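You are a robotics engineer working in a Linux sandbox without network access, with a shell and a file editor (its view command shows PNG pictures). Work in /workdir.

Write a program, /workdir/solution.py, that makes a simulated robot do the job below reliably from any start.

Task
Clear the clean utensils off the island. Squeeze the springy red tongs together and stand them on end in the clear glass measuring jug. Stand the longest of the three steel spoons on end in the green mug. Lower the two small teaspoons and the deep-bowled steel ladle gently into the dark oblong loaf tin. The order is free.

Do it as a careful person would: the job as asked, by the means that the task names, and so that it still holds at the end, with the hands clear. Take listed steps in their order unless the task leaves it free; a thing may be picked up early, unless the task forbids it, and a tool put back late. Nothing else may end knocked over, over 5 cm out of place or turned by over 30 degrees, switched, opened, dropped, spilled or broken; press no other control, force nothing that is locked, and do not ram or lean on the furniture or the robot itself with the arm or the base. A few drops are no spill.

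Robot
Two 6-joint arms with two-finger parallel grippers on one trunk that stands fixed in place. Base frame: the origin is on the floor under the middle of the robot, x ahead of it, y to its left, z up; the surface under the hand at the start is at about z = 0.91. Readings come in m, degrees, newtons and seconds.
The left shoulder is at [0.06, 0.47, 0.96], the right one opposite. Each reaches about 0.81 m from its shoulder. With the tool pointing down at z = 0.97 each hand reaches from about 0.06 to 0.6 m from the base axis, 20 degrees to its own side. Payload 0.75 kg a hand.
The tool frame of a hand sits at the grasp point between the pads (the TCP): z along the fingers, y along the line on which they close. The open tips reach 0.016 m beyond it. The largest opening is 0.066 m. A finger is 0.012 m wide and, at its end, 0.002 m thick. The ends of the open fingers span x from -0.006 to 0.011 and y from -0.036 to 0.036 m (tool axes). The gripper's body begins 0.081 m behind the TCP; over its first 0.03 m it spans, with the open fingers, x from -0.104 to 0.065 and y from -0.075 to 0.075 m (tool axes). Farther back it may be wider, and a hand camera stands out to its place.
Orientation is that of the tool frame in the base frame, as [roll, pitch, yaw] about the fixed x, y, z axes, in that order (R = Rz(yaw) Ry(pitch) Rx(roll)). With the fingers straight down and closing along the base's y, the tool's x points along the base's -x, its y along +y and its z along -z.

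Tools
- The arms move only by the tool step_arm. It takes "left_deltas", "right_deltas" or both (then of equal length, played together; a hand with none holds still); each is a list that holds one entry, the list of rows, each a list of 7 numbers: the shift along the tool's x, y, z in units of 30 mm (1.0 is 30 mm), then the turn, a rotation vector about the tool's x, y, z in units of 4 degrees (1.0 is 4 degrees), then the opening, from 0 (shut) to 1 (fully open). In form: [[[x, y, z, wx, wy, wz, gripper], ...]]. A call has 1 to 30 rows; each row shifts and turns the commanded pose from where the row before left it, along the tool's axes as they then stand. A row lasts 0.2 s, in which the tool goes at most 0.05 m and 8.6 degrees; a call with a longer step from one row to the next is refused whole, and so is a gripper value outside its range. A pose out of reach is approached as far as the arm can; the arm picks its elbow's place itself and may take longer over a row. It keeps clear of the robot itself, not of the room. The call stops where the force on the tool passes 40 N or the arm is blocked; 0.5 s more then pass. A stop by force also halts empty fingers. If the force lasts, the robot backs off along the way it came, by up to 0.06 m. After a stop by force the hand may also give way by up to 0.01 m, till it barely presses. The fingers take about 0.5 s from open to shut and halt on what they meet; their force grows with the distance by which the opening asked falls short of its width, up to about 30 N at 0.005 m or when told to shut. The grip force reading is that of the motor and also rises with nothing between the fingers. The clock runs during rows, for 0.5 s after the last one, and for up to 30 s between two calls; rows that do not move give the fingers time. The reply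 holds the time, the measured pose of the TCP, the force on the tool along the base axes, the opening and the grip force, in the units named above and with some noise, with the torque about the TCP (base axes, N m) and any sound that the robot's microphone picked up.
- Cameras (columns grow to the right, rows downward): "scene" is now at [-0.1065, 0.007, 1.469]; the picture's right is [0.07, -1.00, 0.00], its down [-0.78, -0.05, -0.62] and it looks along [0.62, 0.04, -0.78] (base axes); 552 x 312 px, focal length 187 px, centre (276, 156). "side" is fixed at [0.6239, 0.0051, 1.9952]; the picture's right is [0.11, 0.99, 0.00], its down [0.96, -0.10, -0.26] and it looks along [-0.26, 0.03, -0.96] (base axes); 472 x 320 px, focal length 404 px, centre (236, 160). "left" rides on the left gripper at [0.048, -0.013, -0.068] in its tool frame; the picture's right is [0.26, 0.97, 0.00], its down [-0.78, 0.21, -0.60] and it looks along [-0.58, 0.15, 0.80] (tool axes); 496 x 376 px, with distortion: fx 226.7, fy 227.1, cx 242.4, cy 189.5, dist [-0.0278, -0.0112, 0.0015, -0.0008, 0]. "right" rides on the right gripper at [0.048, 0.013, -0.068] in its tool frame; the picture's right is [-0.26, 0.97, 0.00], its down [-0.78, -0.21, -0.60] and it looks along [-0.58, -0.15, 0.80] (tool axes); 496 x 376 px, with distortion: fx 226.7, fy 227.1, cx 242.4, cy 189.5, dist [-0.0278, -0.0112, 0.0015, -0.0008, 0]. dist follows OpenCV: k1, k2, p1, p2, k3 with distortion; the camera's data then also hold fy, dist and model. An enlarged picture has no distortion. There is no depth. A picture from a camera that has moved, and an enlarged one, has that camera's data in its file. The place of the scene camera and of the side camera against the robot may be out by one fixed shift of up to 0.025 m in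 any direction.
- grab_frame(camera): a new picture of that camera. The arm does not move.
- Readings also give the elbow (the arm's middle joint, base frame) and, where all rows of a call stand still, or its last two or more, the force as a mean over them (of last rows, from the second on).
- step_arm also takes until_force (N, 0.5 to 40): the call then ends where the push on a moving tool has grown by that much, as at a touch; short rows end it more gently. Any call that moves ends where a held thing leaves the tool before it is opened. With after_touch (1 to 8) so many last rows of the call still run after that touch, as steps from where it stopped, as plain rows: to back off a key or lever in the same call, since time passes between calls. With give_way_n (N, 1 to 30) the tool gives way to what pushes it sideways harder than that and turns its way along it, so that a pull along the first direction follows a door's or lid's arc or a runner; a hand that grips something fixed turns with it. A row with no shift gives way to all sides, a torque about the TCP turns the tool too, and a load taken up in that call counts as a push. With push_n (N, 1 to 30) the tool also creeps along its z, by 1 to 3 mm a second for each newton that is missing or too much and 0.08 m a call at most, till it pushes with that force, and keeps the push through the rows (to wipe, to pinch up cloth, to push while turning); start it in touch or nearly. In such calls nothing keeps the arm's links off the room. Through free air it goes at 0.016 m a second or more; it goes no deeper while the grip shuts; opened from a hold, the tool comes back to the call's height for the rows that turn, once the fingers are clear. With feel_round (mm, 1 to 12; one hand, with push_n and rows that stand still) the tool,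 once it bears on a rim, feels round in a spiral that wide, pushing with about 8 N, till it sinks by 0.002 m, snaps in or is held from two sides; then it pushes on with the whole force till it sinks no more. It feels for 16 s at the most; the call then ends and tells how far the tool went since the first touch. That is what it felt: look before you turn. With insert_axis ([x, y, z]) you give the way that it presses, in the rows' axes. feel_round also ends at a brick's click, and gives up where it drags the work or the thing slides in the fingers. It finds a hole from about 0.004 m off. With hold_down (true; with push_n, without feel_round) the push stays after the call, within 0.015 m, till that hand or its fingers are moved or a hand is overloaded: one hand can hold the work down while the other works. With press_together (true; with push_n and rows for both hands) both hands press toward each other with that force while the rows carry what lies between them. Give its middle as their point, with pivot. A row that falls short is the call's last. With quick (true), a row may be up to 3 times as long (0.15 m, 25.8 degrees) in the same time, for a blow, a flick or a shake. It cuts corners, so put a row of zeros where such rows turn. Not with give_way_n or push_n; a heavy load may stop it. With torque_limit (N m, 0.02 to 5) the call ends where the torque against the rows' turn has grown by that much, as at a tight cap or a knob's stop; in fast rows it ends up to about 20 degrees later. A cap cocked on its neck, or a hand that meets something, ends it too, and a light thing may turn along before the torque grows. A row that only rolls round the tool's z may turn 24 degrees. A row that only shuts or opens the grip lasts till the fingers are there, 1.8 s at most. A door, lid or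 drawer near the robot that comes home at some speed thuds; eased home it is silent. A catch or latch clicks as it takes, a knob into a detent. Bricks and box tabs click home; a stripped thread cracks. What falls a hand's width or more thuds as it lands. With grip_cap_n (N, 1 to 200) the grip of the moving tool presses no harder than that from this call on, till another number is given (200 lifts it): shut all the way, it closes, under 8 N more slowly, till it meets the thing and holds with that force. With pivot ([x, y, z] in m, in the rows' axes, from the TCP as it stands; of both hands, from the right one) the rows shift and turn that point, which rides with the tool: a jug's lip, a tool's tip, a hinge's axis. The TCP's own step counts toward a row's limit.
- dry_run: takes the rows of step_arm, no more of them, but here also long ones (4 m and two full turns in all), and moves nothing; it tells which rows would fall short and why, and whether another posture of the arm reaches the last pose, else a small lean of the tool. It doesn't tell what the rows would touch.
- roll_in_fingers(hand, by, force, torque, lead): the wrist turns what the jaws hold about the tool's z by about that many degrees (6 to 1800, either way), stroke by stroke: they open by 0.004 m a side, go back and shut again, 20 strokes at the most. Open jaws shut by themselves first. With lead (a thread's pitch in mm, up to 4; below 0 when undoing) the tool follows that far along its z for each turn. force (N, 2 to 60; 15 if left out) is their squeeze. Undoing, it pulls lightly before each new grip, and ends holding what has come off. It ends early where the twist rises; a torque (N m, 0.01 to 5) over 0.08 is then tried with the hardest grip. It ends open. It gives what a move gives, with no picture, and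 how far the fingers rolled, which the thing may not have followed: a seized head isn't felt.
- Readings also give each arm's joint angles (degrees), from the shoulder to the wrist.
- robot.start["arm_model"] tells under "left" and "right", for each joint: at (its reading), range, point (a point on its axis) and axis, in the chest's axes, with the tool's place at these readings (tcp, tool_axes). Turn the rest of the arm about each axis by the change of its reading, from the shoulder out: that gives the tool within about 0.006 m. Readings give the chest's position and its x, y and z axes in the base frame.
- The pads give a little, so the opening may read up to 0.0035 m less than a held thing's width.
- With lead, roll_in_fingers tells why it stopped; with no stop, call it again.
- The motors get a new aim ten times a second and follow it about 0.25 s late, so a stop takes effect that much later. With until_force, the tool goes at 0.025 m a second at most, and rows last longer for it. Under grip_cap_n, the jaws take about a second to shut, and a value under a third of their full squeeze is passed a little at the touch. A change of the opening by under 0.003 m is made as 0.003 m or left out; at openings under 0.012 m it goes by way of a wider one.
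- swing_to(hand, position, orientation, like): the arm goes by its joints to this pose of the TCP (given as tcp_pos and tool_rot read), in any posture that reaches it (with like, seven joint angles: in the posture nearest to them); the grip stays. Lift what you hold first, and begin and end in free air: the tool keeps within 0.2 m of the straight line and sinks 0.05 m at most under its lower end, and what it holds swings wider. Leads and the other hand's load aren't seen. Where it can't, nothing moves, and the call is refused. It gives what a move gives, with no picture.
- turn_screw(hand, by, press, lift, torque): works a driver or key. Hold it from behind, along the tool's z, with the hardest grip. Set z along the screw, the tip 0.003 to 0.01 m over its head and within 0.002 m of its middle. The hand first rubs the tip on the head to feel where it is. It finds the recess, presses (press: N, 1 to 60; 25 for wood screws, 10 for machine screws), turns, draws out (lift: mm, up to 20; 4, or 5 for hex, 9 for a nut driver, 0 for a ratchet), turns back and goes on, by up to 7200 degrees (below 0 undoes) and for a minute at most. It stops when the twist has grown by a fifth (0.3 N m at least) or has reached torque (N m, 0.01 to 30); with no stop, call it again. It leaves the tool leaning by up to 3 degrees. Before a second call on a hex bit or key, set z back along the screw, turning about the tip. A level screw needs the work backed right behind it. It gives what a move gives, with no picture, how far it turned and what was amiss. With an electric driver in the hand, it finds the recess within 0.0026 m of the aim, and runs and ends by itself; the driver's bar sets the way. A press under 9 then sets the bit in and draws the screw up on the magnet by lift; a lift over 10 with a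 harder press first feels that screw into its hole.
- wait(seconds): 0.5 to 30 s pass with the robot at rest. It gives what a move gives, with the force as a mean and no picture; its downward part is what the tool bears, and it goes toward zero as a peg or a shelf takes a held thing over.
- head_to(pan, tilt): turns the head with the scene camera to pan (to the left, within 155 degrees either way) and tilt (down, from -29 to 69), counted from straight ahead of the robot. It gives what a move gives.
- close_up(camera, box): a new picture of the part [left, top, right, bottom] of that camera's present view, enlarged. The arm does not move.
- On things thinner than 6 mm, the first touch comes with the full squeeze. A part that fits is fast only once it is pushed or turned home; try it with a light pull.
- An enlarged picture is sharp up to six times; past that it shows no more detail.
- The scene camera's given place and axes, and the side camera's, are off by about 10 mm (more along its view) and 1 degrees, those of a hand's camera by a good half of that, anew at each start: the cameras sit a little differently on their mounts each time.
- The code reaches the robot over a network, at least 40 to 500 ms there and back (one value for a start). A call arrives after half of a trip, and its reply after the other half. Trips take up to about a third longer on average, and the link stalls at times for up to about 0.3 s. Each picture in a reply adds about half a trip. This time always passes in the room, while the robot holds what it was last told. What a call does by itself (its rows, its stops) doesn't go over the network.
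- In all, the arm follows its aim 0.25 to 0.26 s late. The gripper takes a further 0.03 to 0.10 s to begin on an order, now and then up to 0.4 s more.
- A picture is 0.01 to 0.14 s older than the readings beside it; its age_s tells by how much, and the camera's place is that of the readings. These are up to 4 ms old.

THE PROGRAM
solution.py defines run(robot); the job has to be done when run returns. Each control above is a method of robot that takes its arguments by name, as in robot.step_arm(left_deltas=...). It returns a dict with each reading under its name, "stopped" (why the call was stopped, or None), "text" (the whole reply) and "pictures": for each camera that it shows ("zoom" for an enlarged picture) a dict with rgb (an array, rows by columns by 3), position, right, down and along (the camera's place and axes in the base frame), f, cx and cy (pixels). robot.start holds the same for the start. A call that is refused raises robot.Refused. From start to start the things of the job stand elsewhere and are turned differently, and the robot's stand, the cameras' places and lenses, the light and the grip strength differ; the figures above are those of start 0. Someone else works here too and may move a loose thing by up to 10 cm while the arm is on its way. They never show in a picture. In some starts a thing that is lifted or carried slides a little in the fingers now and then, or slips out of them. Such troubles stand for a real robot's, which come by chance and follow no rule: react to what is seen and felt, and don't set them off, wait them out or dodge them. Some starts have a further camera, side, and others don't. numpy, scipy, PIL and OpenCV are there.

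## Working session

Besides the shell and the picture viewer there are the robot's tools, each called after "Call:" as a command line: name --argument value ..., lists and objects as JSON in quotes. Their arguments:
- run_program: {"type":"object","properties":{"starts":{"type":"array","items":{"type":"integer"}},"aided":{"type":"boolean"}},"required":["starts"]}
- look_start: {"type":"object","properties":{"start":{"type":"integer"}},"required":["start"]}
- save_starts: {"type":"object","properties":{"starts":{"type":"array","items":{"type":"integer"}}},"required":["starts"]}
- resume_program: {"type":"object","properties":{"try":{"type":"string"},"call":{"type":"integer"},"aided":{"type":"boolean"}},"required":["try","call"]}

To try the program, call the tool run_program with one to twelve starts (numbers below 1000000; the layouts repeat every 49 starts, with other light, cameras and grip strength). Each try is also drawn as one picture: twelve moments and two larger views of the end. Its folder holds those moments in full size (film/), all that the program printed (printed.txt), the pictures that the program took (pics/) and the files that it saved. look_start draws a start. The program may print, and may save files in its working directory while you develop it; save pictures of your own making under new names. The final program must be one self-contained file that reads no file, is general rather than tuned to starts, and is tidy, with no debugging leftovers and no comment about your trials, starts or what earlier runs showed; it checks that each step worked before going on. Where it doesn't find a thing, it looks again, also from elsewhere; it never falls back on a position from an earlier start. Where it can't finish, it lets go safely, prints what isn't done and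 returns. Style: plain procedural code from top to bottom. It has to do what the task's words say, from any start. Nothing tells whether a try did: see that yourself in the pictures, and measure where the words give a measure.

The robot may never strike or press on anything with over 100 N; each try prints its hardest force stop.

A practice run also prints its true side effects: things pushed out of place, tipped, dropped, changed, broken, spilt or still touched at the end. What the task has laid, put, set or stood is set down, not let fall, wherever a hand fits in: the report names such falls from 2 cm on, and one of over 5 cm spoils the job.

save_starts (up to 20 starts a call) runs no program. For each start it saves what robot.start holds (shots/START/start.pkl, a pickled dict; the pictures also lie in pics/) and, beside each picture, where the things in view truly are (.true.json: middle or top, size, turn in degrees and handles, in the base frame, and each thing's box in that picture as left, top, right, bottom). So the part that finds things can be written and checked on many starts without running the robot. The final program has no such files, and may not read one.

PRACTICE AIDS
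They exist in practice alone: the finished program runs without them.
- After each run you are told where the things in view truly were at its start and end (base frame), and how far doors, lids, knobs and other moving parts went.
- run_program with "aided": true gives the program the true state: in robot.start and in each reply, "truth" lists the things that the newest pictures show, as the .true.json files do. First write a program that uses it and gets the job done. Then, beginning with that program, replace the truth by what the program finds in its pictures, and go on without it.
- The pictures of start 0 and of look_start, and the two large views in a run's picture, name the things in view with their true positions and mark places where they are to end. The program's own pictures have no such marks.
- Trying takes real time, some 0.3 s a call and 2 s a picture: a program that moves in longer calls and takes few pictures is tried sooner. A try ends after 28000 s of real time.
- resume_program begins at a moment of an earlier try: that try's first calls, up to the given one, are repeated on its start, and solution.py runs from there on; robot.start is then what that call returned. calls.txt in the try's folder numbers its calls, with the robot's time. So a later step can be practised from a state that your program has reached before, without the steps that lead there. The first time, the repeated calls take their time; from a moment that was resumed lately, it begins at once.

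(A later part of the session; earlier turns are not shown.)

```bash
cd /workdir; cat src/p1.py src/p5.py
```

```text
"""Clear the utensils off the island: teaspoons and ladle into the loaf tin, the long spoon
into the mug, the tongs into the measuring jug.

The things are found by fitting outline models to the head camera's pictures. Each arm is then
calibrated against that map with its own camera. Every utensil is looked at again before it is
gripped, measured in the hand before it goes in, set down by touch and checked afterwards.
Lengths are in metres, angles in radians, poses are 4 x 4 matrices (often stacks of them).
"""
from collections import namedtuple
from itertools import product
from types import SimpleNamespace

import cv2
import numpy as np
from numpy import degrees, pi, radians
from numpy.linalg import inv, norm
from scipy.optimize import least_squares
from scipy.spatial import cKDTree
from scipy.spatial.transform import Rotation

TABLE = 0.91
RANDOM = np.random.default_rng(0)


class Trouble(Exception):
    """A step did not work out; the message says which."""


# ---------------------------------------------------------------- geometry

def pose(x=0.0, y=0.0, z=0.0, roll=0.0, pitch=0.0, yaw=0.0):
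    """The pose with this position and these turns about x, y and z; arrays give a stack."""
    values = np.stack(np.broadcast_arrays(x, y, z, roll, pitch, yaw), -1).astype(float)
    flat = values.reshape(-1, 6)
    result = np.tile(np.eye(4), (len(flat), 1, 1))
    result[:, :3, :3] = Rotation.from_euler("xyz", flat[:, 3:]).as_matrix()
    result[:, :3, 3] = flat[:, :3]
    return result.reshape(values.shape[:-1] + (4, 4))


def place_of(frame):
    return frame[..., :3, 3]


def lifted(frame, height):
    return pose(z=height) @ frame


def carried(frame, points):
    """Points given in a frame (or in each of a stack), in the frame's parent."""
    return np.asarray(points) @ np.swapaxes(frame[..., :3, :3], -1, -2) + frame[..., None, :3, 3]


def step_between(start, end):
    """Shift and rotation vector from one pose to another, in the first one's axes."""
    change = inv(start) @ end
    return place_of(change), Rotation.from_matrix(change[..., :3, :3]).as_rotvec()


def over(value, limit):
    """By how much a value exceeds a limit, or 0."""
    return np.maximum(value - limit, 0)


def between(knots, places):
    """Rows interpolated between the knots, at fractional row numbers."""
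    return np.stack([np.interp(places, np.arange(len(knots)), column) for column in knots.T], -1)


def altered(record, **changes):
    """A copy of a record with some fields changed."""
    return SimpleNamespace(**{**vars(record), **changes})


def search(rate, start, spread, levels, count=200):
    """Evolve parameter rows towards the highest rate(rows, level); gives the best and its rate."""
    best = np.atleast_2d(start).astype(float)
    for done, level in enumerate(levels):
        first, second, third = best[RANDOM.integers(len(best), size=(3, count))]
        noise = RANDOM.normal(size=first.shape) * spread * 0.03 ** (done / (len(levels) - 1))
        rows = np.vstack([best, first + (second - third) * RANDOM.uniform(0, 0.7, (count, 1)) + noise])
        rates = rate(rows, level)
        best = rows[np.argsort(-rates)[:max(12, count // 40)]]
    return best[0], rates.max()


# ---------------------------------------------------------------- the arms' kinematics

SIDE = {"left": 1, "right": -1}
JOINT_SIGNS = {"left": np.array([-1, 1, 1, -1, 1, -1]), "right": np.ones(6)}
JOINT_ZEROS = radians([0, 11.31, -11.31, 0, 0, 0])
JOINT_LOW = radians([-100, -60, 15, -150, 14, -167])
JOINT_HIGH = radians([100, 79, 160, 150, 120, 167])
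UPPER_ARM, FOREARM, HAND = 0.30594, 0.3, 0.2


def shoulder(arm):
    return np.array([0.06, 0.47 * SIDE[arm.name], 0.96])


def within_range(joints):
    """Plans keep to JOINT_LOW and JOINT_HIGH; corrections on the way may go a little further."""
    return np.clip(joints, JOINT_LOW - radians(6), JOINT_HIGH + radians(6))


def chain(arm, joints):
    """Poses of elbow, wrist and tool for these joint angles, on an ideal arm."""
    swing, dip, bend, twist, flex, spin = np.moveaxis(joints, -1, 0)
    elbow = pose(*shoulder(arm), pitch=dip, yaw=swing) @ pose(z=UPPER_ARM)
    wrist = elbow @ pose(pitch=bend) @ pose(z=FOREARM)
    return elbow, wrist, wrist @ pose(pitch=flex, yaw=twist) @ pose(z=HAND, yaw=spin)


def tool_pose(arm, joints=None):
    """Where the calibrated arm's tool is in the map at these joint readings (or at present)."""
    return arm.base @ chain(arm, (arm.joints if joints is None else joints) + arm.offsets)[2]


def joints_for(arm, tool):
    """Joint readings for a tool pose. Far out the tool leans about its TCP to keep the elbow bent."""
    tool = inv(arm.base) @ tool
    point = place_of(tool) - shoulder(arm)
    distance = norm(point, axis=-1, keepdims=True)
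    reach = np.clip(distance - 0.162, 0.58, 0.598)
    allowed = np.arccos(np.clip((distance ** 2 + HAND ** 2 - reach ** 2) / (2 * distance * HAND), -1, 1))
    angle = np.arccos(np.clip((tool[..., :3, 2] * point).sum(-1, keepdims=True) / distance, -1, 1))
    axis = np.cross(tool[..., :3, 2], point)
    lean = axis / (norm(axis, axis=-1, keepdims=True) + 1e-9) * over(angle, allowed)
    axes = Rotation.from_rotvec(lean.reshape(-1, 3)).as_matrix().reshape(lean.shape + (3,)) @ tool[..., :3, :3]
    x, y, z = np.moveaxis(point - HAND * axes[..., 2], -1, 0)
    span = np.minimum(x * x + y * y + z * z, reach[..., 0] ** 2)
    bend = np.arccos(np.clip((span - UPPER_ARM ** 2 - FOREARM ** 2) / (2 * UPPER_ARM * FOREARM), -1, 1))
    swing = np.arctan2(y, x)
    dip = np.arctan2(np.hypot(x, y), z) - np.arctan2(FOREARM * np.sin(bend), UPPER_ARM + FOREARM * np.cos(bend))
    rest = np.swapaxes(pose(pitch=dip + bend, yaw=swing)[..., :3, :3], -1, -2) @ axes
    twist = np.arctan2(rest[..., 1, 2], rest[..., 0, 2])
    flex = np.arccos(np.clip(rest[..., 2, 2], -1, 1))
    spin = np.arctan2(rest[..., 2, 1], -rest[..., 2, 0])
    return (np.stack([swing, dip, bend, twist, flex, spin], -1) - arm.offsets + pi) % (2 * pi) - pi


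# ---------------------------------------------------------------- planning

TONGS_SHUT = tongs_model(0.006)
PADS = pose(0.0025, 0, 0.008)
LIFT = 0.11
DETOURS = (0, 0.025, 0.05, 0.08, 0.12, 0.16, 0.21)
SWINGS = np.linspace(-1.2, 1.2, 7)
SIDESTEPS = np.vstack([np.zeros((1, 3)), arc(0.025, 0.025, 0, 12), arc(0.05, 0.05, 0, 12)])
FLOOR = {"tin": 0.002, "mug": 0.007, "jug": 0.007}
RIM = {"tin": 0.07, "mug": 0.095, "jug": 0.119}
VESSEL_FOR = {"teaspoon": "tin", "ladle": "tin", "spoon": "mug", "tongs": "jug"}
END = {"teaspoon": 0.07, "ladle": 0.1, "spoon": 0.0945, "tongs": 0.138}
# A hold: the best place along the thing, how far from there is still good, the opening before the
# grip and after it, the most that the shut fingers may read, and the arm of the tongs that is
# taken alone (0 for the whole thing).
Hold = namedtuple("Hold", "along leeway opening release width leg", defaults=[0])
HOLDS = {"teaspoon": Hold(-0.008, 0.012, 0.032, 0.018, 0.012), "ladle": Hold(-0.012, 0.025, 0.038, 0.024, 0.021),
         "spoon": Hold(-0.025, 0.01, 0.034, 0.04, 0.015), "tongs": Hold(-0.014, 0.015, 0.06, 0.066, 0.024)}
# To be moved across the table, a spoon may also be taken by its bowl, and the tongs go by one arm.
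SHIFT_HOLDS = {"teaspoon": [Hold(-0.011, 0.018, 0.032, 0.018, 0.012), Hold(0.047, 0.004, 0.044, 0.04, 0.033)],
               "spoon": [Hold(-0.02, 0.025, 0.034, 0.04, 0.015), Hold(0.063, 0.005, 0.054, 0.05, 0.043)],
               "ladle": [HOLDS["ladle"]], "tongs": [Hold(0.005, 0.018, 0.026, 0.022, 0.014, leg) for leg in (-1, 1)]}


def held_model(arm):
    return TONGS_SHUT if arm.load.kind == "tongs" and not arm.hold.leg else model_of(arm.load)


def finger_balls(opening):
    """Balls (x, y, z, radius) that fill the two wedge-shaped fingers, in the tool's axes."""
    balls = []
    for back in (0.004, 0.015, 0.028, 0.042, 0.056, 0.07):
        radius = min(0.0015 + 0.22 * back, 0.015)
        balls += [[0.0025 + edge * (0.007 + 0.243 * back - radius), side * (opening / 2 + radius),
                   FINGER_LENGTH - back, radius] for side in (-1, 1) for edge in (-1, 1)]
    return np.array(balls)


def body_balls(arm):
    """Balls that fill the gripper's body, its camera and the wrist, in the tool's axes."""
    rail = [[x, y, -0.096, 0.016] for x in (-0.015, 0.015) for y in (-0.06, -0.03, 0, 0.03, 0.06)]
    return np.array(rail + [[0.054, -0.014 * SIDE[arm.name], -0.08, 0.018], [-0.055, 0, -0.112, 0.024],
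                            [-0.09, 0, -0.118, 0.026], [0, 0, -0.14, 0.045], [0, 0, -HAND, 0.04]])


def hand_balls(arm, play=0.0, swings=(0,)):
    """Balls that fill the hand, and its load at each of these swings about the pads, give or take an angle."""
    balls = np.vstack([finger_balls(arm.opening), body_balls(arm)])
    if arm.load:
        grips = PADS @ pose(pitch=swings) @ inv(PADS) @ arm.grip
        points = np.vstack(carried(grips, body_points(held_model(arm))[::2]))
        balls = np.vstack([balls, np.c_[points, 0.003 + play * norm(points, axis=1)]])
    return balls


def obstacles(world, ignored=None):
    """Points on everything that is mapped."""
    clouds = [np.zeros((1, 3))]
    for thing in world.things:
        if thing is ignored or (thing.placed and VESSEL_FOR[thing.kind] == "tin"):
            continue
        if thing.kind == "tin":
            points = [edge for z in np.linspace(0.01, 0.07, 7)
                      for edge in oblong(0.107 + 0.16 * z, 0.047 + 0.16 * z, z, 25)] + oblong(0.125, 0.065, 0.07, 25)
        elif thing.kind in ROUND:
            foot, top = (0.037, 0.038) if thing.kind == "mug" else (0.039, 0.054)
            points = [arc(*[foot + (top - foot) * share] * 2, RIM[thing.kind] * share, 36)
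                      for share in np.linspace(0, 1, 10)] + [HANDLES[thing.kind]] + [SPOUT] * (thing.kind == "jug")
        else:
            points = [body_points(model_of(thing))]
        clouds.append(carried(thing.pose, np.vstack(points)))
    return cKDTree(np.vstack(clouds))


def gaps(arm, joints, cloud, balls):
    """For balls on the tool and along the forearm: the gap to the obstacles, and their undersides."""
    _, wrist, tool = (arm.base @ frame for frame in chain(arm, joints + arm.offsets))
    centres = np.concatenate([carried(tool, balls[..., :3]), carried(wrist, line(0, 0, [-0.07, -0.14]))], -2)
    radii = np.r_[balls.reshape(-1, *balls.shape[-2:])[0, :, 3], 0.04, 0.04]
    distances = np.minimum(cloud.query(centres, distance_upper_bound=0.08)[0], 0.08)
    return distances - radii, centres - line(0, 0, radii)


def posture_cost(arm, tools, cloud, openings, margin, lean_costs):
    """Joint readings for stacks of tool poses (one stack a stage), and what speaks against them."""
    joints = joints_for(arm, tools)
    reached = tool_pose(arm, joints)
    body = body_balls(arm)
    balls = np.array([[np.vstack([finger_balls(width), body])] for width in openings])
    gap, undersides = gaps(arm, joints, cloud, balls)
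    lean = np.arccos(np.clip((reached[..., :3, 2] * tools[..., :3, 2]).sum(-1), -1, 1))
    cost = 3 * degrees(over(joints, JOINT_HIGH) + over(JOINT_LOW, joints)).sum(-1)
    cost += 3000 * norm(place_of(reached) - place_of(tools), axis=-1)
    cost += degrees(lean) * np.array(lean_costs)[:, None]
    cost += 3 * (over(margin, gap.min(-1)) / 0.01) ** 2 + 20 * over(margin / 2.5, gap.min(-1)) / 0.01
    cost += (over(TABLE + 0.07, undersides[..., -len(body) - 2:, 2].min(-1)) / 0.015) ** 2
    return joints, cost.sum(0) + 0.2 * degrees(over(abs(np.diff(joints, axis=0)), 0.7)).sum((0, -1))


def grasp_pose(handle, hold, flip, rows):
    """Fingertips on the table astride the handle; rows hold the place along it and three tilts."""
    along, tilt, side, skew = np.moveaxis(rows, -1, 0)
    height = hold.opening / 2 * abs(np.sin(side)) + 0.007 * abs(np.sin(tilt)) + 0.008 * np.cos(tilt)
    return handle @ pose(along, 0, height, side, tilt, skew) @ pose(roll=pi, yaw=flip * pi) @ inv(PADS)


def look_poses(handle, grasp, flip):
    """Where the hand camera sees the whole item, and where it takes its last look."""
    ahead = handle[:3, 0] * (-0.04 if flip else 0.05)
    return pose(*(ahead + [0, 0, 0.12])) @ grasp, lifted(grasp, 0.045)


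def in_hand(tool, handle):
    """The handle's pose in the tool's axes once the fingers have centred and aligned it."""
    seen = inv(tool) @ handle
    axis = seen[..., :3, 0]
    return (pose(seen[..., 0, 3], 0, seen[..., 2, 3], pitch=np.arctan2(-axis[..., 2], axis[..., 0]))
            @ pose(roll=pi * (np.cross(axis, seen[..., :3, 2])[..., 1] > 0)))


def pick_cost(arm, handle, hold, flip, rows, cloud):
    """For each row of grasp figures: the joint readings after the lift, and what speaks against it."""
    grasp = grasp_pose(handle, hold, flip, rows)
    stages = np.array([*look_poses(handle, grasp, flip), grasp, lifted(grasp, LIFT)])
    joints, cost = posture_cost(arm, stages, cloud, [FULLY_OPEN, hold.opening + 0.006, hold.opening, hold.width],
                                0.018, [0, 0, 1, 0])
    strays = abs(rows - [hold.along, 0, 0, 0]) / [hold.leeway, radians(16), 0.0045 / hold.opening, radians(4)]
    return joints[-1], cost + (strays ** 2).sum(-1) + 10 * over(strays[:, 0], 1.5) + 20 * over(strays[:, 2], 2)


def item_stages(vessel, kind, rows):
    """The item's poses above the vessel, half way in and at rest."""
    if vessel.kind == "tin":
        along, aside, tilt, side, turn = np.moveaxis(rows, -1, 0)
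        rest = vessel.pose @ pose(along, aside, FLOOR["tin"], side, tilt) @ pose(yaw=turn)
        return np.array([lifted(rest, 0.095), lifted(rest, 0.045), rest])
    heading, lean, side = np.moveaxis(rows, -1, 0)
    upright = pose(roll=side) @ pose(roll=pi, pitch=pi / 2 + lean) @ pose(-END[kind], 0, -0.013)
    axis = pose(*place_of(vessel.pose), yaw=heading)
    back, rim = -0.014 if kind == "spoon" else -0.004, RIM[vessel.kind]
    return np.array([axis @ pose(x * np.sign(lean), 0, z) @ upright
                     for x, z in ((-0.008, rim + 0.025), (-0.008, rim / 2), (back, FLOOR[vessel.kind]))])


def place_choices(world, arm, vessel, kind):
    """The ways to put an item in: for each the best figures and how far from them is still good."""
    if vessel.kind != "tin":
        heading = np.arctan2(*(place_of(vessel.pose) - shoulder(arm))[1::-1])
        return [(np.array([heading, way * radians(22 if kind == "spoon" else 15), 0]), radians([35, 4, 2.5]))
                for way in ((1, -1) if arm.load else (1,))]
    if kind == "ladle":
        return [(np.array([0, 0, 0, 0, turn]), np.r_[0.002, 0.004, radians([2.5, 7, 2])]) for turn in (0, pi)]
    taken = [(inv(vessel.pose) @ thing.pose)[1, 3] for thing in world.things
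             if thing.placed and thing.kind == "teaspoon"]
    sides = [-np.sign(taken[0]) or 1] if taken else [-1, 1]
    return [(np.array([0, 0.02 * side, 0, 0, turn]), np.r_[0.014, 0.007, radians([5, 9, 5])])
            for turn in (0, pi) for side in sides]


def place_cost(arm, vessel, kind, grip, choice, rows, cloud):
    """For each row of placing figures: the joint readings above the vessel, and what speaks against it."""
    tools, hold = item_stages(vessel, kind, rows) @ inv(grip), HOLDS[kind]
    cost = (((rows - choice[0]) / choice[1]) ** 2).sum(-1)
    if vessel.kind == "tin":
        joints, posture = posture_cost(arm, tools, cloud, [hold.release] * 3, 0.014, [0, 0.05, 2])
        return joints[0], cost + posture + 3000 * over(abs(rows[:, 0]) + END[kind], 0.1)
    tools = np.concatenate([tools, tools[-1:] @ pose(z=-0.07)])
    joints, posture = posture_cost(arm, tools, cloud, [hold.width] * 2 + [hold.release] * 2, 0.018, [2, 2, 2, 0])
    return joints[0], cost + posture + 0.1 * degrees(over(radians(24), joints[..., 4].min(0))) + 8 * (rows[:, 1] < 0)


def arms_reaching(world, *frames):
    return [arm for arm in world.arms.values()
            if is_calibrated(arm) and all(norm(place_of(frame) - shoulder(arm)) < 0.82 for frame in frames)]


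def plan_job(world, item, vessel):
    """Choose the arm and the grip that suit both picking the item up and putting it in."""
    cloud, hold, plans = obstacles(world, item), HOLDS[item.kind], []
    hold = hold._replace(along=hold.along + hold.leeway * (0, 0, -0.5, 0.5)[world.failures.count(item.kind) % 4])
    handle = handle_of(item, hold.leg)
    for arm, flip in product(arms_reaching(world, item.pose, vessel.pose), (0, 1)):
        for choice in place_choices(world, arm, vessel, item.kind):
            def rate(rows, _):
                start, picking = pick_cost(arm, handle, hold, flip, rows[:, :4], cloud)
                grip = in_hand(grasp_pose(handle, hold, flip, rows[:, :4]), handle) @ inv(handle) @ item.pose
                end, placing = place_cost(arm, vessel, item.kind, grip, choice, rows[:, 4:], cloud)
                return -(picking + placing + 0.3 * abs(end - start).max(-1) + 0.1 * abs(start - arm.joints).max(-1))

            spread = np.r_[hold.leeway, radians([20, 8, 5]), choice[1]]
            best, score = search(rate, np.r_[hold.along, 0, 0, 0, choice[0]], spread, range(14), 60)
            plans.append(SimpleNamespace(arm=arm, hold=hold, flip=flip, grasp=best[:4], cost=-score,
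                                         picking=pick_cost(arm, handle, hold, flip, best[None, :4], cloud)[1][0]))
    return min(plans, key=lambda plan: plan.cost, default=SimpleNamespace(cost=np.inf, picking=np.inf))


def plan_placing(world, arm, vessel):
    """The best figures for putting the item in as it is now held, and what speaks against them."""
    cloud, kind, plans = obstacles(world, arm.load), arm.load.kind, []
    for choice in place_choices(world, arm, vessel, kind):
        def rate(rows, _):
            joints, cost = place_cost(arm, vessel, kind, arm.grip, choice, rows, cloud)
            return -(cost + 0.5 * abs(joints - arm.joints).max(-1))

        plans.append(search(rate, choice[0], choice[1], range(14), 80))
    figures, score = max(plans, key=lambda plan: plan[1])
    return figures, -score


def free_spot(world, item, vessel):
    """The nearest bare place for an item where the arm that reaches its vessel has room to grip it."""
    x, y, yaw = np.mgrid[-0.2:0.21:0.01, -0.2:0.21:0.01, -0.8:0.81:0.2].reshape(3, -1)
    frames = pose(x, y) @ item.pose @ pose(yaw=yaw)
    cloud, points = obstacles(world, item), body_points(model_of(item))[::3]
    body, middle = carried(frames, points), place_of(frames @ pose(HOLDS[item.kind].along))
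    home = min((shoulder(arm) for arm in world.arms.values()), key=lambda home: norm(home - place_of(vessel.pose)))
    front = min(thing.pose[0, 3] for thing in world.things if thing.kind in VESSELS)
    cost = np.hypot(x, y) + 0.04 * abs(yaw) + 10 * over(0.025, cloud.query(body, distance_upper_bound=0.03)[0].min(-1))
    cost += 5 * over(0.095, cloud.query(middle + [0, 0, 0.08], distance_upper_bound=0.1)[0])
    cost += 3 * over(abs(norm(middle - home, axis=1) - 0.45), 0.16) + 10 * over(front, body[..., 0].min(-1))
    area = part(np.vstack([points * [1.1, 1, 0] + [0, side, 0] for side in (-0.025, 0, 0.025)]), BUSY, 1)
    views = [without_things(view, world.things) for view in world.views]
    clutter, in_sight = np.sum([match(view, area, frames, 1, 0) for view in views], 0)
    return frames[np.argmin(cost + 2 * clutter / (in_sight + 0.1))]


def plan_shift(world, item, spot):
    """Choose arm and grip for moving an item to a spot on the table."""
    cloud, plans = obstacles(world, item), []
    for arm, hold, flip in product(arms_reaching(world, item.pose, spot), SHIFT_HOLDS[item.kind], (0, 1)):
        def rate(rows, _):
            start, first = pick_cost(arm, handle_of(item, hold.leg), hold, flip, rows, cloud)
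            end, second = pick_cost(arm, handle_of(altered(item, pose=spot), hold.leg), hold, flip, rows, cloud)
            return -(first + 0.5 * second + 0.3 * abs(end - start).max(-1) + 0.1 * abs(start - arm.joints).max(-1))

        best, score = search(rate, [hold.along, 0, 0, 0], np.r_[hold.leeway, radians([20, 8, 5])], range(12), 50)
        plans.append(SimpleNamespace(arm=arm, hold=hold, flip=flip, grasp=best, cost=4 * (hold.along > 0.04) - score))
    return min(plans, key=lambda plan: plan.cost, default=SimpleNamespace(cost=np.inf))


def sidestep(world, arm, item, balls, tool, way):
    """How far aside a way up from this tool pose (a list of shifts) must run to clear rims and handles."""
    places = np.linspace(0, len(way), 10 * len(way))
    shifts = np.array([between(np.vstack([[0, 0, 0], step + way]), places) for step in SIDESTEPS])
    joints = within_range(joints_for(arm, pose(*np.moveaxis(shifts, -1, 0)) @ tool))
    gap = gaps(arm, joints, obstacles(world, item), balls)[0]
    lack = over(np.minimum(gap[:, :1], 0.018), gap).max((1, 2))
    best = np.argmin(lack + 0.25 * norm(SIDESTEPS, axis=1))
    note("sidestep", np.round(SIDESTEPS[best], 3), round(lack[0], 4), round(lack[best], 4), round(gap[0].min(), 4), round(gap[best].min(), 4))  #DEV
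    return SIDESTEPS[best]


def travel(world, arm, goal, swings=(0,)):
    """Cross to these joint readings on the lowest way that clears everything, even if the load swings."""
    cloud, balls = obstacles(world, arm.load), hand_balls(arm, 0.2, swings)
    mapped = np.array([place_of(thing.pose) for thing in world.things if thing.kind != "bowl"] + [[0.4, 0, 0]])
    ends = np.array([arm.joints, within_range(goal)])
    tools, ways = tool_pose(arm, ends), []
    x, y, _ = (shoulder(arm) - place_of(tools)).T
    for *heights, inward in product(DETOURS, DETOURS, (0, 0.15)):
        raised = joints_for(arm, pose(inward * x, inward * y, heights) @ tools)
        raised = within_range(np.unwrap([ends, raised], axis=0)[1])
        knots = np.array([ends[0], 0.9 * raised[0] + 0.1 * raised[1], 0.1 * raised[0] + 0.9 * raised[1], ends[1]])
        gap, under = gaps(arm, between(knots, np.r_[0:1:5j, 1:2:25j, 2:3:5j]), cloud, balls)
        unmapped = (under[..., 0] > mapped[:, 0].max() + 0.08) | (abs(under[..., 1]) > abs(mapped[:, 1]).max() + 0.1)
        room = np.minimum(gap, under[..., 2] - TABLE - np.where(unmapped, 0.13, 0.06)).min(-1)
        wanted = np.minimum(0.03, np.interp(np.arange(35), [0, 5, 29, 34], [room[0], 0.03, 0.03, room[-1]]))
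        ways.append((100 * over(wanted, room).max() + 3 * (np.mean(heights) + inward), knots, heights, inward, over(wanted, room).max()))  #DEV
        continue  #DEV
        ways.append((100 * over(wanted, room).max() + 3 * (np.mean(heights) + inward), knots))
    note("way", arm.load and arm.load.kind, *[np.round(value, 3) for value in min(ways, key=lambda way: way[0])[2:]])  #DEV
    move(world, arm, min(ways, key=lambda way: way[0])[1][1:], 0.75 if arm.load else 0.95)
```

```bash
cd /workdir; cat src/p6.py; cat src/p4.py
```

```text
# ---------------------------------------------------------------- looking

COUNTS = {"tin": 1, "mug": 1, "tongs": 1, "jug": 1, "ladle": 1, "spoon": 1, "teaspoon": 2}
# The score from which a fit is taken for the thing.
SURE = {"tin": 0.6, "mug": 0.5, "tongs": 0.33, "jug": 0.42, "ladle": 0.48, "spoon": 0.53, "teaspoon": 0.46,
        "bowl": 0.5}
# Postures of the right arm from which its camera surveys the table; the first angle counts from
# the direction of the things. The left arm mirrors them.
SURVEY_POSTURES = radians([[0, 6, 64, 0, 106, -20], [33, 13, 64, -41, 86, -80], [-32, 24, 52, 50, 81, 115],
                           [-8, -10, 99, 38, 29, 119], [0, 15, 67, 0, 38, 160]])


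def hand_camera(arm):
    return tool_pose(arm) @ arm.mount @ arm.seat


def without_fingers(view, arm):
    return without(view, *[carried(tool_pose(arm), [
        [0.0025 + edge * (0.012 + 0.25 * back), side * (arm.width / 2 + out), 0.021 - back]
        for back in (0, 0.08) for edge in (-1, 1) for out in (-0.004, 0.008 + 0.3 * back)]) for side in (-1, 1)])


def without_arm(view, arm):
    elbow, wrist, tool = (arm.base @ frame for frame in chain(arm, arm.joints + arm.offsets))
    links = np.array([shoulder(arm), place_of(elbow), place_of(wrist), place_of(tool @ pose(z=-0.14))])
    balls = np.vstack([finger_balls(arm.width), body_balls(arm)])
    centres = np.vstack([carried(tool, balls[:, :3]), between(links, np.linspace(0, 3, 40))])
    radii, seen = np.r_[balls[:, 3] * 1.25 + 0.005, np.full(40, 0.045)], view.seen.copy()
    for pixel, radius, depth in zip(pixels_of(view, centres), radii, carried(inv(view.camera), centres)[:, 2]):
        if depth > 0.1:
            cv2.circle(seen, pixel.astype(int).tolist(), int(view.focal * radius / depth), 0, -1)
    return altered(view, seen=seen)


def take_view(world, arm=None, box=None):
    """A picture from the head or from an arm's camera, whole or enlarged, with the robot left out."""
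    name, camera = (arm.name, hand_camera(arm)) if arm else ("scene", world.head)
    if box:
        view = make_view(world.robot.close_up(camera=name, box=box)["pictures"]["zoom"], camera)
    else:
        view = make_view(world.robot.grab_frame(camera=name)["pictures"][name], camera)
    for each in world.arms.values():
        view = without_fingers(view, each) if each is arm else without_arm(view, each)
    return altered(view, arm=arm, box=box, credit=0.0)


def close_view(world, point, half_width, arm=None):
    """An enlarged picture round a point."""
    lens = world.robot.start["pictures"][arm.name if arm else "scene"]
    size = np.array(lens["rgb"].shape[1::-1])
    local = carried(inv(hand_camera(arm) if arm else world.head), [point])[0]
    half = np.clip(half_width * lens["f"] / max(local[2], 0.05) / size[0], 1 / 12, 0.49) * size
    middle = np.clip([lens["cx"], lens["cy"]] + lens["f"] * local[:2] / max(local[2], 0.05), half, size - half)
    return take_view(world, arm, [int(round(value)) for value in np.r_[middle - half, middle + half]])


def retaken(world, views):
    return [take_view(world, view.arm, view.box) for view in views]


def of_kind(world, *kinds):
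    return [thing for thing in world.things if thing.kind in kinds]


def missing(world):
    return [kind for kind, count in COUNTS.items() for _ in range(count - len(of_kind(world, kind)))]


def forget(world, thing):
    """Strike a thing off the map, so that it is searched for again."""
    world.things = [other for other in world.things if other is not thing]
    world.last_seen.append(place_of(thing.pose))


def collides(world, thing):
    """Whether a thing lying here would reach into the mug or the jug."""
    body = carried(thing.pose, body_points(model_of(thing)))[:, :2]
    return any(norm(body - vessel.pose[:2, 3], axis=1).min() < 0.028 for vessel in of_kind(world, *ROUND))


def find(world, kind, views):
    """Search these views for one more thing of a kind; the likely places get a closer look.
    What has come to lie among other things may show better in a view of the changes alone."""
    undisturbed = not world.last_seen
    guesses = [(guess.score + view.credit, guess, view) for view in views
               for guess in candidates(without_things(view, world.things), kind, 4, undisturbed)
               if guess.score > 0.6 * SURE[kind] and not collides(world, guess)]
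    fits = []
    for promise, guess, view in sorted(guesses, key=lambda entry: -entry[0]):
        if len(fits) == 3 or any(fit.score > promise + 0.06 for fit in fits):
            break
        if any(norm(place_of(guess.pose - fit.pose)) < 0.015 and guess.pose[:3, 0] @ fit.pose[:3, 0] > 0.9
               for fit in fits):
            continue
        close = close_view(world, place_of(guess.pose) + [0, 0, RIM.get(kind, 0.02) / 2], 0.23, view.arm)
        close = without_things(close, world.things)
        fit = identify(close, guess, undisturbed)
        if view.credit and kind in STEEL and guess.score > fit.score + 0.05:
            fit, close = guess, view
        fit.score += view.credit - 0.2 * wrong_size(close, fit)
        if kind in ROUND:
            turn_to_handle(close, fit)
        fits.append(fit)
    best = max(fits, key=lambda fit: fit.score, default=None)
    note("find", kind, views[0].arm and views[0].arm.name, sorted([round(g[0], 2) for g in guesses])[::-1][:4], [round(f.score, 2) for f in fits], best and (np.round(place_of(best.pose), 3), best.roll))  #DEV
    if best and best.score > SURE[kind]:
        world.things.append(best)


def level_head(world):
    """Take the first overviews, and the head camera's true height from the size at which it sees the tin."""
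    world.first_views = [close_view(world, [0.5, y, TABLE], 0.47) for y in (-0.2, 0.2)]
    guesses = [fit_lying(view, guess, 0.006, 0.025)
               for view in world.first_views for guess in candidates(view, "tin", 3)]
    note("tins", [(round(g.score, 2), np.round(place_of(g.pose), 3)) for g in guesses])  #DEV
    if guesses:
        guess = max(guesses, key=lambda guess: guess.score)
        view = close_view(world, place_of(guess.pose) + [0, 0, 0.05], 0.23)
        fit = max((fit_lying(view, guess, 0.004, 0.015) for _ in range(4)), key=lambda fit: fit.score)
        note("level", round(fit.score, 2), round(fit.pose[2, 3] - TABLE, 4))  #DEV
        if fit.score > SURE["tin"]:
            world.head = lifted(world.head, TABLE - fit.pose[2, 3])


def is_there(view, thing):
    """Whether the thing is at its mapped place, as far as this view can tell."""
    fit = fit_lying(view, thing, 0.003, least=0.4, keep_roll=True)
    in_sight = match(view, model_of(thing), facing(view, thing.kind, thing.pose))[1]
    moved = norm(place_of(handle_of(fit) - handle_of(thing)))
    note("there", thing.kind, round(fit.score, 2), round(in_sight, 2), round(moved, 4))  #DEV
    return in_sight < 0.4 or (fit.score > 0.75 * SURE[thing.kind] and moved < 0.01)


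def survey(world):
    """Bring the map up to date. What was moved or dropped shows as new, which counts in its favour."""
    world.views = retaken(world, world.first_views)
    filled = [VESSEL_FOR[thing.kind] for thing in of_kind(world, "spoon", "tongs") if thing.placed]
    for thing in [thing for thing in world.things if not thing.placed and thing.kind not in filled]:
        covers = [other for other in world.things if other is not thing and thing.kind not in VESSELS
                  and (other.placed or other.kind in ("tin", "mug"))]
        view = max(world.views, key=lambda view: match(view, model_of(thing), facing(view, thing.kind, thing.pose))[1])
        if not is_there(without_things(view, covers), thing):
            forget(world, thing)
    changes = [altered(only_new(view, first), credit=0.1) for view, first in zip(world.views, world.first_views)]
    for kind in missing(world):
        find(world, kind, world.views + changes)


def take_sighting(world, arm):
    """Improve the arm's calibration with what its camera sees of the mapped things."""
    view = take_view(world, arm)
    points, quality = register(view, [thing for thing in world.things if not thing.placed])
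    note("sighting", arm.name, round(quality, 2), len(points), np.round(place_of(view.camera) - place_of(hand_camera(arm)), 4))  #DEV
    if quality > 0.29 and len(points) >= 10:
        local = carried(inv(view.camera), points)
        arm.sightings.append((arm.joints, points, local[:, :2] / local[:, 2:]))
        calibrate(arm)
        for vessel in of_kind(world, *ROUND):
            turn_to_handle(view, vessel)


def calibrate_arm(world, arm):
    """Take sightings in postures that bring every joint into play."""
    middle = np.mean([place_of(thing.pose) for thing in world.things] + [[0.45, 0.2 * SIDE[arm.name], 0]], 0)
    bearing, mirror = np.arctan2(*(middle - shoulder(arm))[1::-1]), -SIDE[arm.name]
    for posture in SURVEY_POSTURES * [mirror, 1, 1, mirror, 1, mirror] + [bearing, 0, 0, 0, 0, 0]:
        move(world, arm, [posture], 0.95)
        take_sighting(world, arm)
    stand_by(world, arm)
    take_sighting(world, arm)


def hover_over(world, arm, point):
    """Hold the hand camera high over a point, or as near to that as the arm comes."""
    way = np.asarray(point)[:2] - shoulder(arm)[:2]
    bearing, distance = np.arctan2(way[1], way[0]), np.clip(norm(way) - 0.08, 0.25, 0.48)
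    tool = pose(*shoulder(arm)[:2], yaw=bearing) @ pose(distance, 0, TABLE + 0.22, roll=pi, yaw=pi)
    arm.opening = FULLY_OPEN
    travel(world, arm, np.clip(joints_for(arm, tool @ pose(pitch=radians(15))), JOINT_LOW, JOINT_HIGH))


def look_around(world):
    """Search with the hand cameras for what the head camera can't find, first where things were last seen."""
    spread_out = [(x, side * y) for x, y in ((0.5, 0.3), (0.45, 0.05), (0.3, 0.15)) for side in (-1, 1)]
    for x, y, *_ in world.last_seen[:-3:-1] + spread_out:
        if missing(world):
            arm, other = (world.arms[name] for name in sorted(SIDE, key=lambda name: -SIDE[name] * y))
            stand_by(world, other)
            hover_over(world, arm, [x, y])
            view = take_view(world, arm)
            for kind in missing(world):
                find(world, kind, [view])


def stand_by(world, arm, watched=(0.5, 0.0, TABLE)):
    """Wait at the side, out of the head camera's view, with the hand camera on a point."""
    spot = np.array([0.3, 0.44 * SIDE[arm.name], 1.23])
    x, y, z = watched - spot
    tool = pose(*spot, pitch=pi / 2 + np.arctan2(-z, np.hypot(x, y)) + radians(30), yaw=np.arctan2(y, x))
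    tool = tool @ pose(roll=radians(10) * SIDE[arm.name])
    goal = np.clip(joints_for(arm, tool), JOINT_LOW, JOINT_HIGH)
    arm.opening = FULLY_OPEN
    if abs(goal - arm.joints).max() > radians(7):
        travel(world, arm, goal)


# ---------------------------------------------------------------- moving

FULLY_OPEN, EMPTY = 0.066, 0.0006
FIRM, GENTLE = 200, 7
FINGER_LENGTH = 0.016


def read(world, reply):
    for name, arm in world.arms.items():
        arm.joints = radians(np.delete(reply[name + "_joint angles"], 2)) * JOINT_SIGNS[name] + JOINT_ZEROS
        arm.width, arm.upward_force = reply[name + "_width"], reply[name + "_wrist_force"][2]


def send(world, arm, shifts, turns, openings):
    """Play rows on one arm; gives why it stopped, if it did."""
    rows = np.c_[shifts / 0.03, degrees(turns) / 4, np.broadcast_to(openings, len(shifts)) / FULLY_OPEN]
    for first in range(0, len(rows), 30):
        deltas = {arm.name + "_deltas": [rows[first:first + 30].tolist()]}
        reply = world.robot.step_arm(grip_cap_n=arm.squeeze, **deltas)
        read(world, reply)
        if reply["stopped"]:
            arm.aim = arm.joints
            arm.slipped |= "left the tool" in reply["stopped"]
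            return reply["stopped"]
    return None


def drag(joints, directions):
    """How far sag and friction leave each joint from its aim after moving in these directions."""
    load = np.sin(joints[..., 1:2])
    sag = np.array([0, 0.86, 0.25, 0, 0, 0]) + np.array([0, 1.2, 0.12, 0, 0, 0]) * load
    friction = np.array([0.22, 0.95, 0.5, 0.37, 0.27, 0.27]) + np.array([0, 0.45, -0.1, 0, 0, 0]) * load
    return radians(sag - friction * directions)


def row_sizes(poses):
    """The steps between poses as shares of the longest row allowed."""
    shifts, turns = step_between(poses[:-1], poses[1:])
    return np.maximum(norm(shifts, axis=1) / 0.048, norm(turns, axis=1) / radians(8.3))


def follow(world, arm, path, pace):
    """Run through these joint readings with an eased start and end; gives why it stopped, if it did."""
    knots = np.vstack([arm.joints, path])
    fine = np.linspace(0, len(knots) - 1, 20 * len(knots))
    effort = np.r_[0, np.cumsum(row_sizes(chain(arm, between(knots, fine))[2]) + 1e-9)]
    count = int(effort[-1] / pace) + 3
    speeds = np.minimum(3, 1 + np.minimum(np.arange(count), np.arange(count)[::-1]))
    stations = between(knots, np.interp(np.cumsum(speeds) / speeds.sum() * effort[-1], effort, fine))
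    aims = [arm.aim]
    for before, station in zip(np.vstack([arm.joints, stations]), stations):
        arm.directions = np.where(abs(station - before) > radians(0.02), np.sign(station - before), arm.directions)
        aim = station - drag(station, arm.directions)
        parts = int(row_sizes(chain(arm, np.array([aims[-1], aim]))[2])[0]) + 1
        aims += list(np.linspace(aims[-1], aim, parts + 1)[1:])
    poses = chain(arm, np.array(aims))[2]
    stopped = send(world, arm, *step_between(poses[:-1], poses[1:]), arm.opening)
    if not stopped:
        arm.aim = arm.joints - drag(arm.joints, arm.directions)
    return stopped


def straight(arm, target):
    """Joint readings along the straight line from where the tool is to the target."""
    start = tool_pose(arm)
    way, turn = step_between(start, target)
    shares = np.linspace(0, 1, 9)[1:, None]
    steps = pose(*(shares * way).T)
    steps[:, :3, :3] = Rotation.from_rotvec(shares * turn).as_matrix()
    return within_range(np.unwrap(np.vstack([arm.joints, joints_for(arm, start @ steps)]), axis=0)[1:])


def move(world, arm, path, pace=0.9):
    """Follow a path to its end. On a nearly straight arm mere friction reads as a force stop."""
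    knots = np.vstack([arm.joints, path])
    places = np.linspace(0, len(knots) - 1, 20 * len(knots))
    for _ in range(3):
        passed = places[norm(between(knots, places) - arm.joints, axis=1).argmin()]
        stopped = follow(world, arm, knots[min(int(passed) + 1, len(knots) - 1):], pace)
        if not stopped:
            return
        if "force" not in stopped or arm.joints[2] > radians(42):
            break
    raise Trouble(f"the {arm.name} arm was {stopped}")


def move_straight(world, arm, target, pace=0.5):
    move(world, arm, straight(arm, target), pace)


def rise(world, arm, height):
    move_straight(world, arm, lifted(tool_pose(arm), height), 0.4)


def lower(world, arm, height):
    """Ease the TCP down to a height in short steps; gives what is left where something bears first.
    A flat handle is held gently meanwhile, so that it can't snap over between the fingers."""
    touch, behind, widest = np.clip(arm.upward_force, 6, 20) + 5, 0, arm.width
    if arm.load and arm.load.kind in STEEL:
        arm.squeeze = GENTLE
    for _ in range(40):
        start, widest = tool_pose(arm), max(widest, arm.width)
        step = min(start[2, 3] - height, 0.005) + 0.0007
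        if step < 0.0017 or (arm.load and arm.width < widest - 0.0008):
            break
        if follow(world, arm, straight(arm, lifted(start, -step)), 0.1):
            break
        lag = step - (start[2, 3] - tool_pose(arm)[2, 3])
        behind = behind + lag if lag > 0.0015 else 0
        note("lower", round(step, 4), round(step - lag, 4), arm.upward_force, arm.width)  #DEV
        if behind > 0.007 or arm.upward_force > touch + (0 if behind else 4):
            relief = tool_pose(arm)[2:3, :3] * np.clip(behind - 0.001, 0.001, 0.005)
            send(world, arm, relief, np.zeros((1, 3)), arm.opening)
            note("relieved", round(behind, 4), arm.upward_force)  #DEV
            break
    return tool_pose(arm)[2, 3] - height


def set_opening(world, arm, opening, steps=1):
    """Open or shut the fingers; a stop by force halts them, so the order is repeated then."""
    arm.opening, still = opening, np.zeros((steps, 3))
    for _ in range(3):
        if not send(world, arm, still, still, np.linspace(np.clip(arm.width, 0, FULLY_OPEN), opening, steps + 1)[1:]):
            return
```

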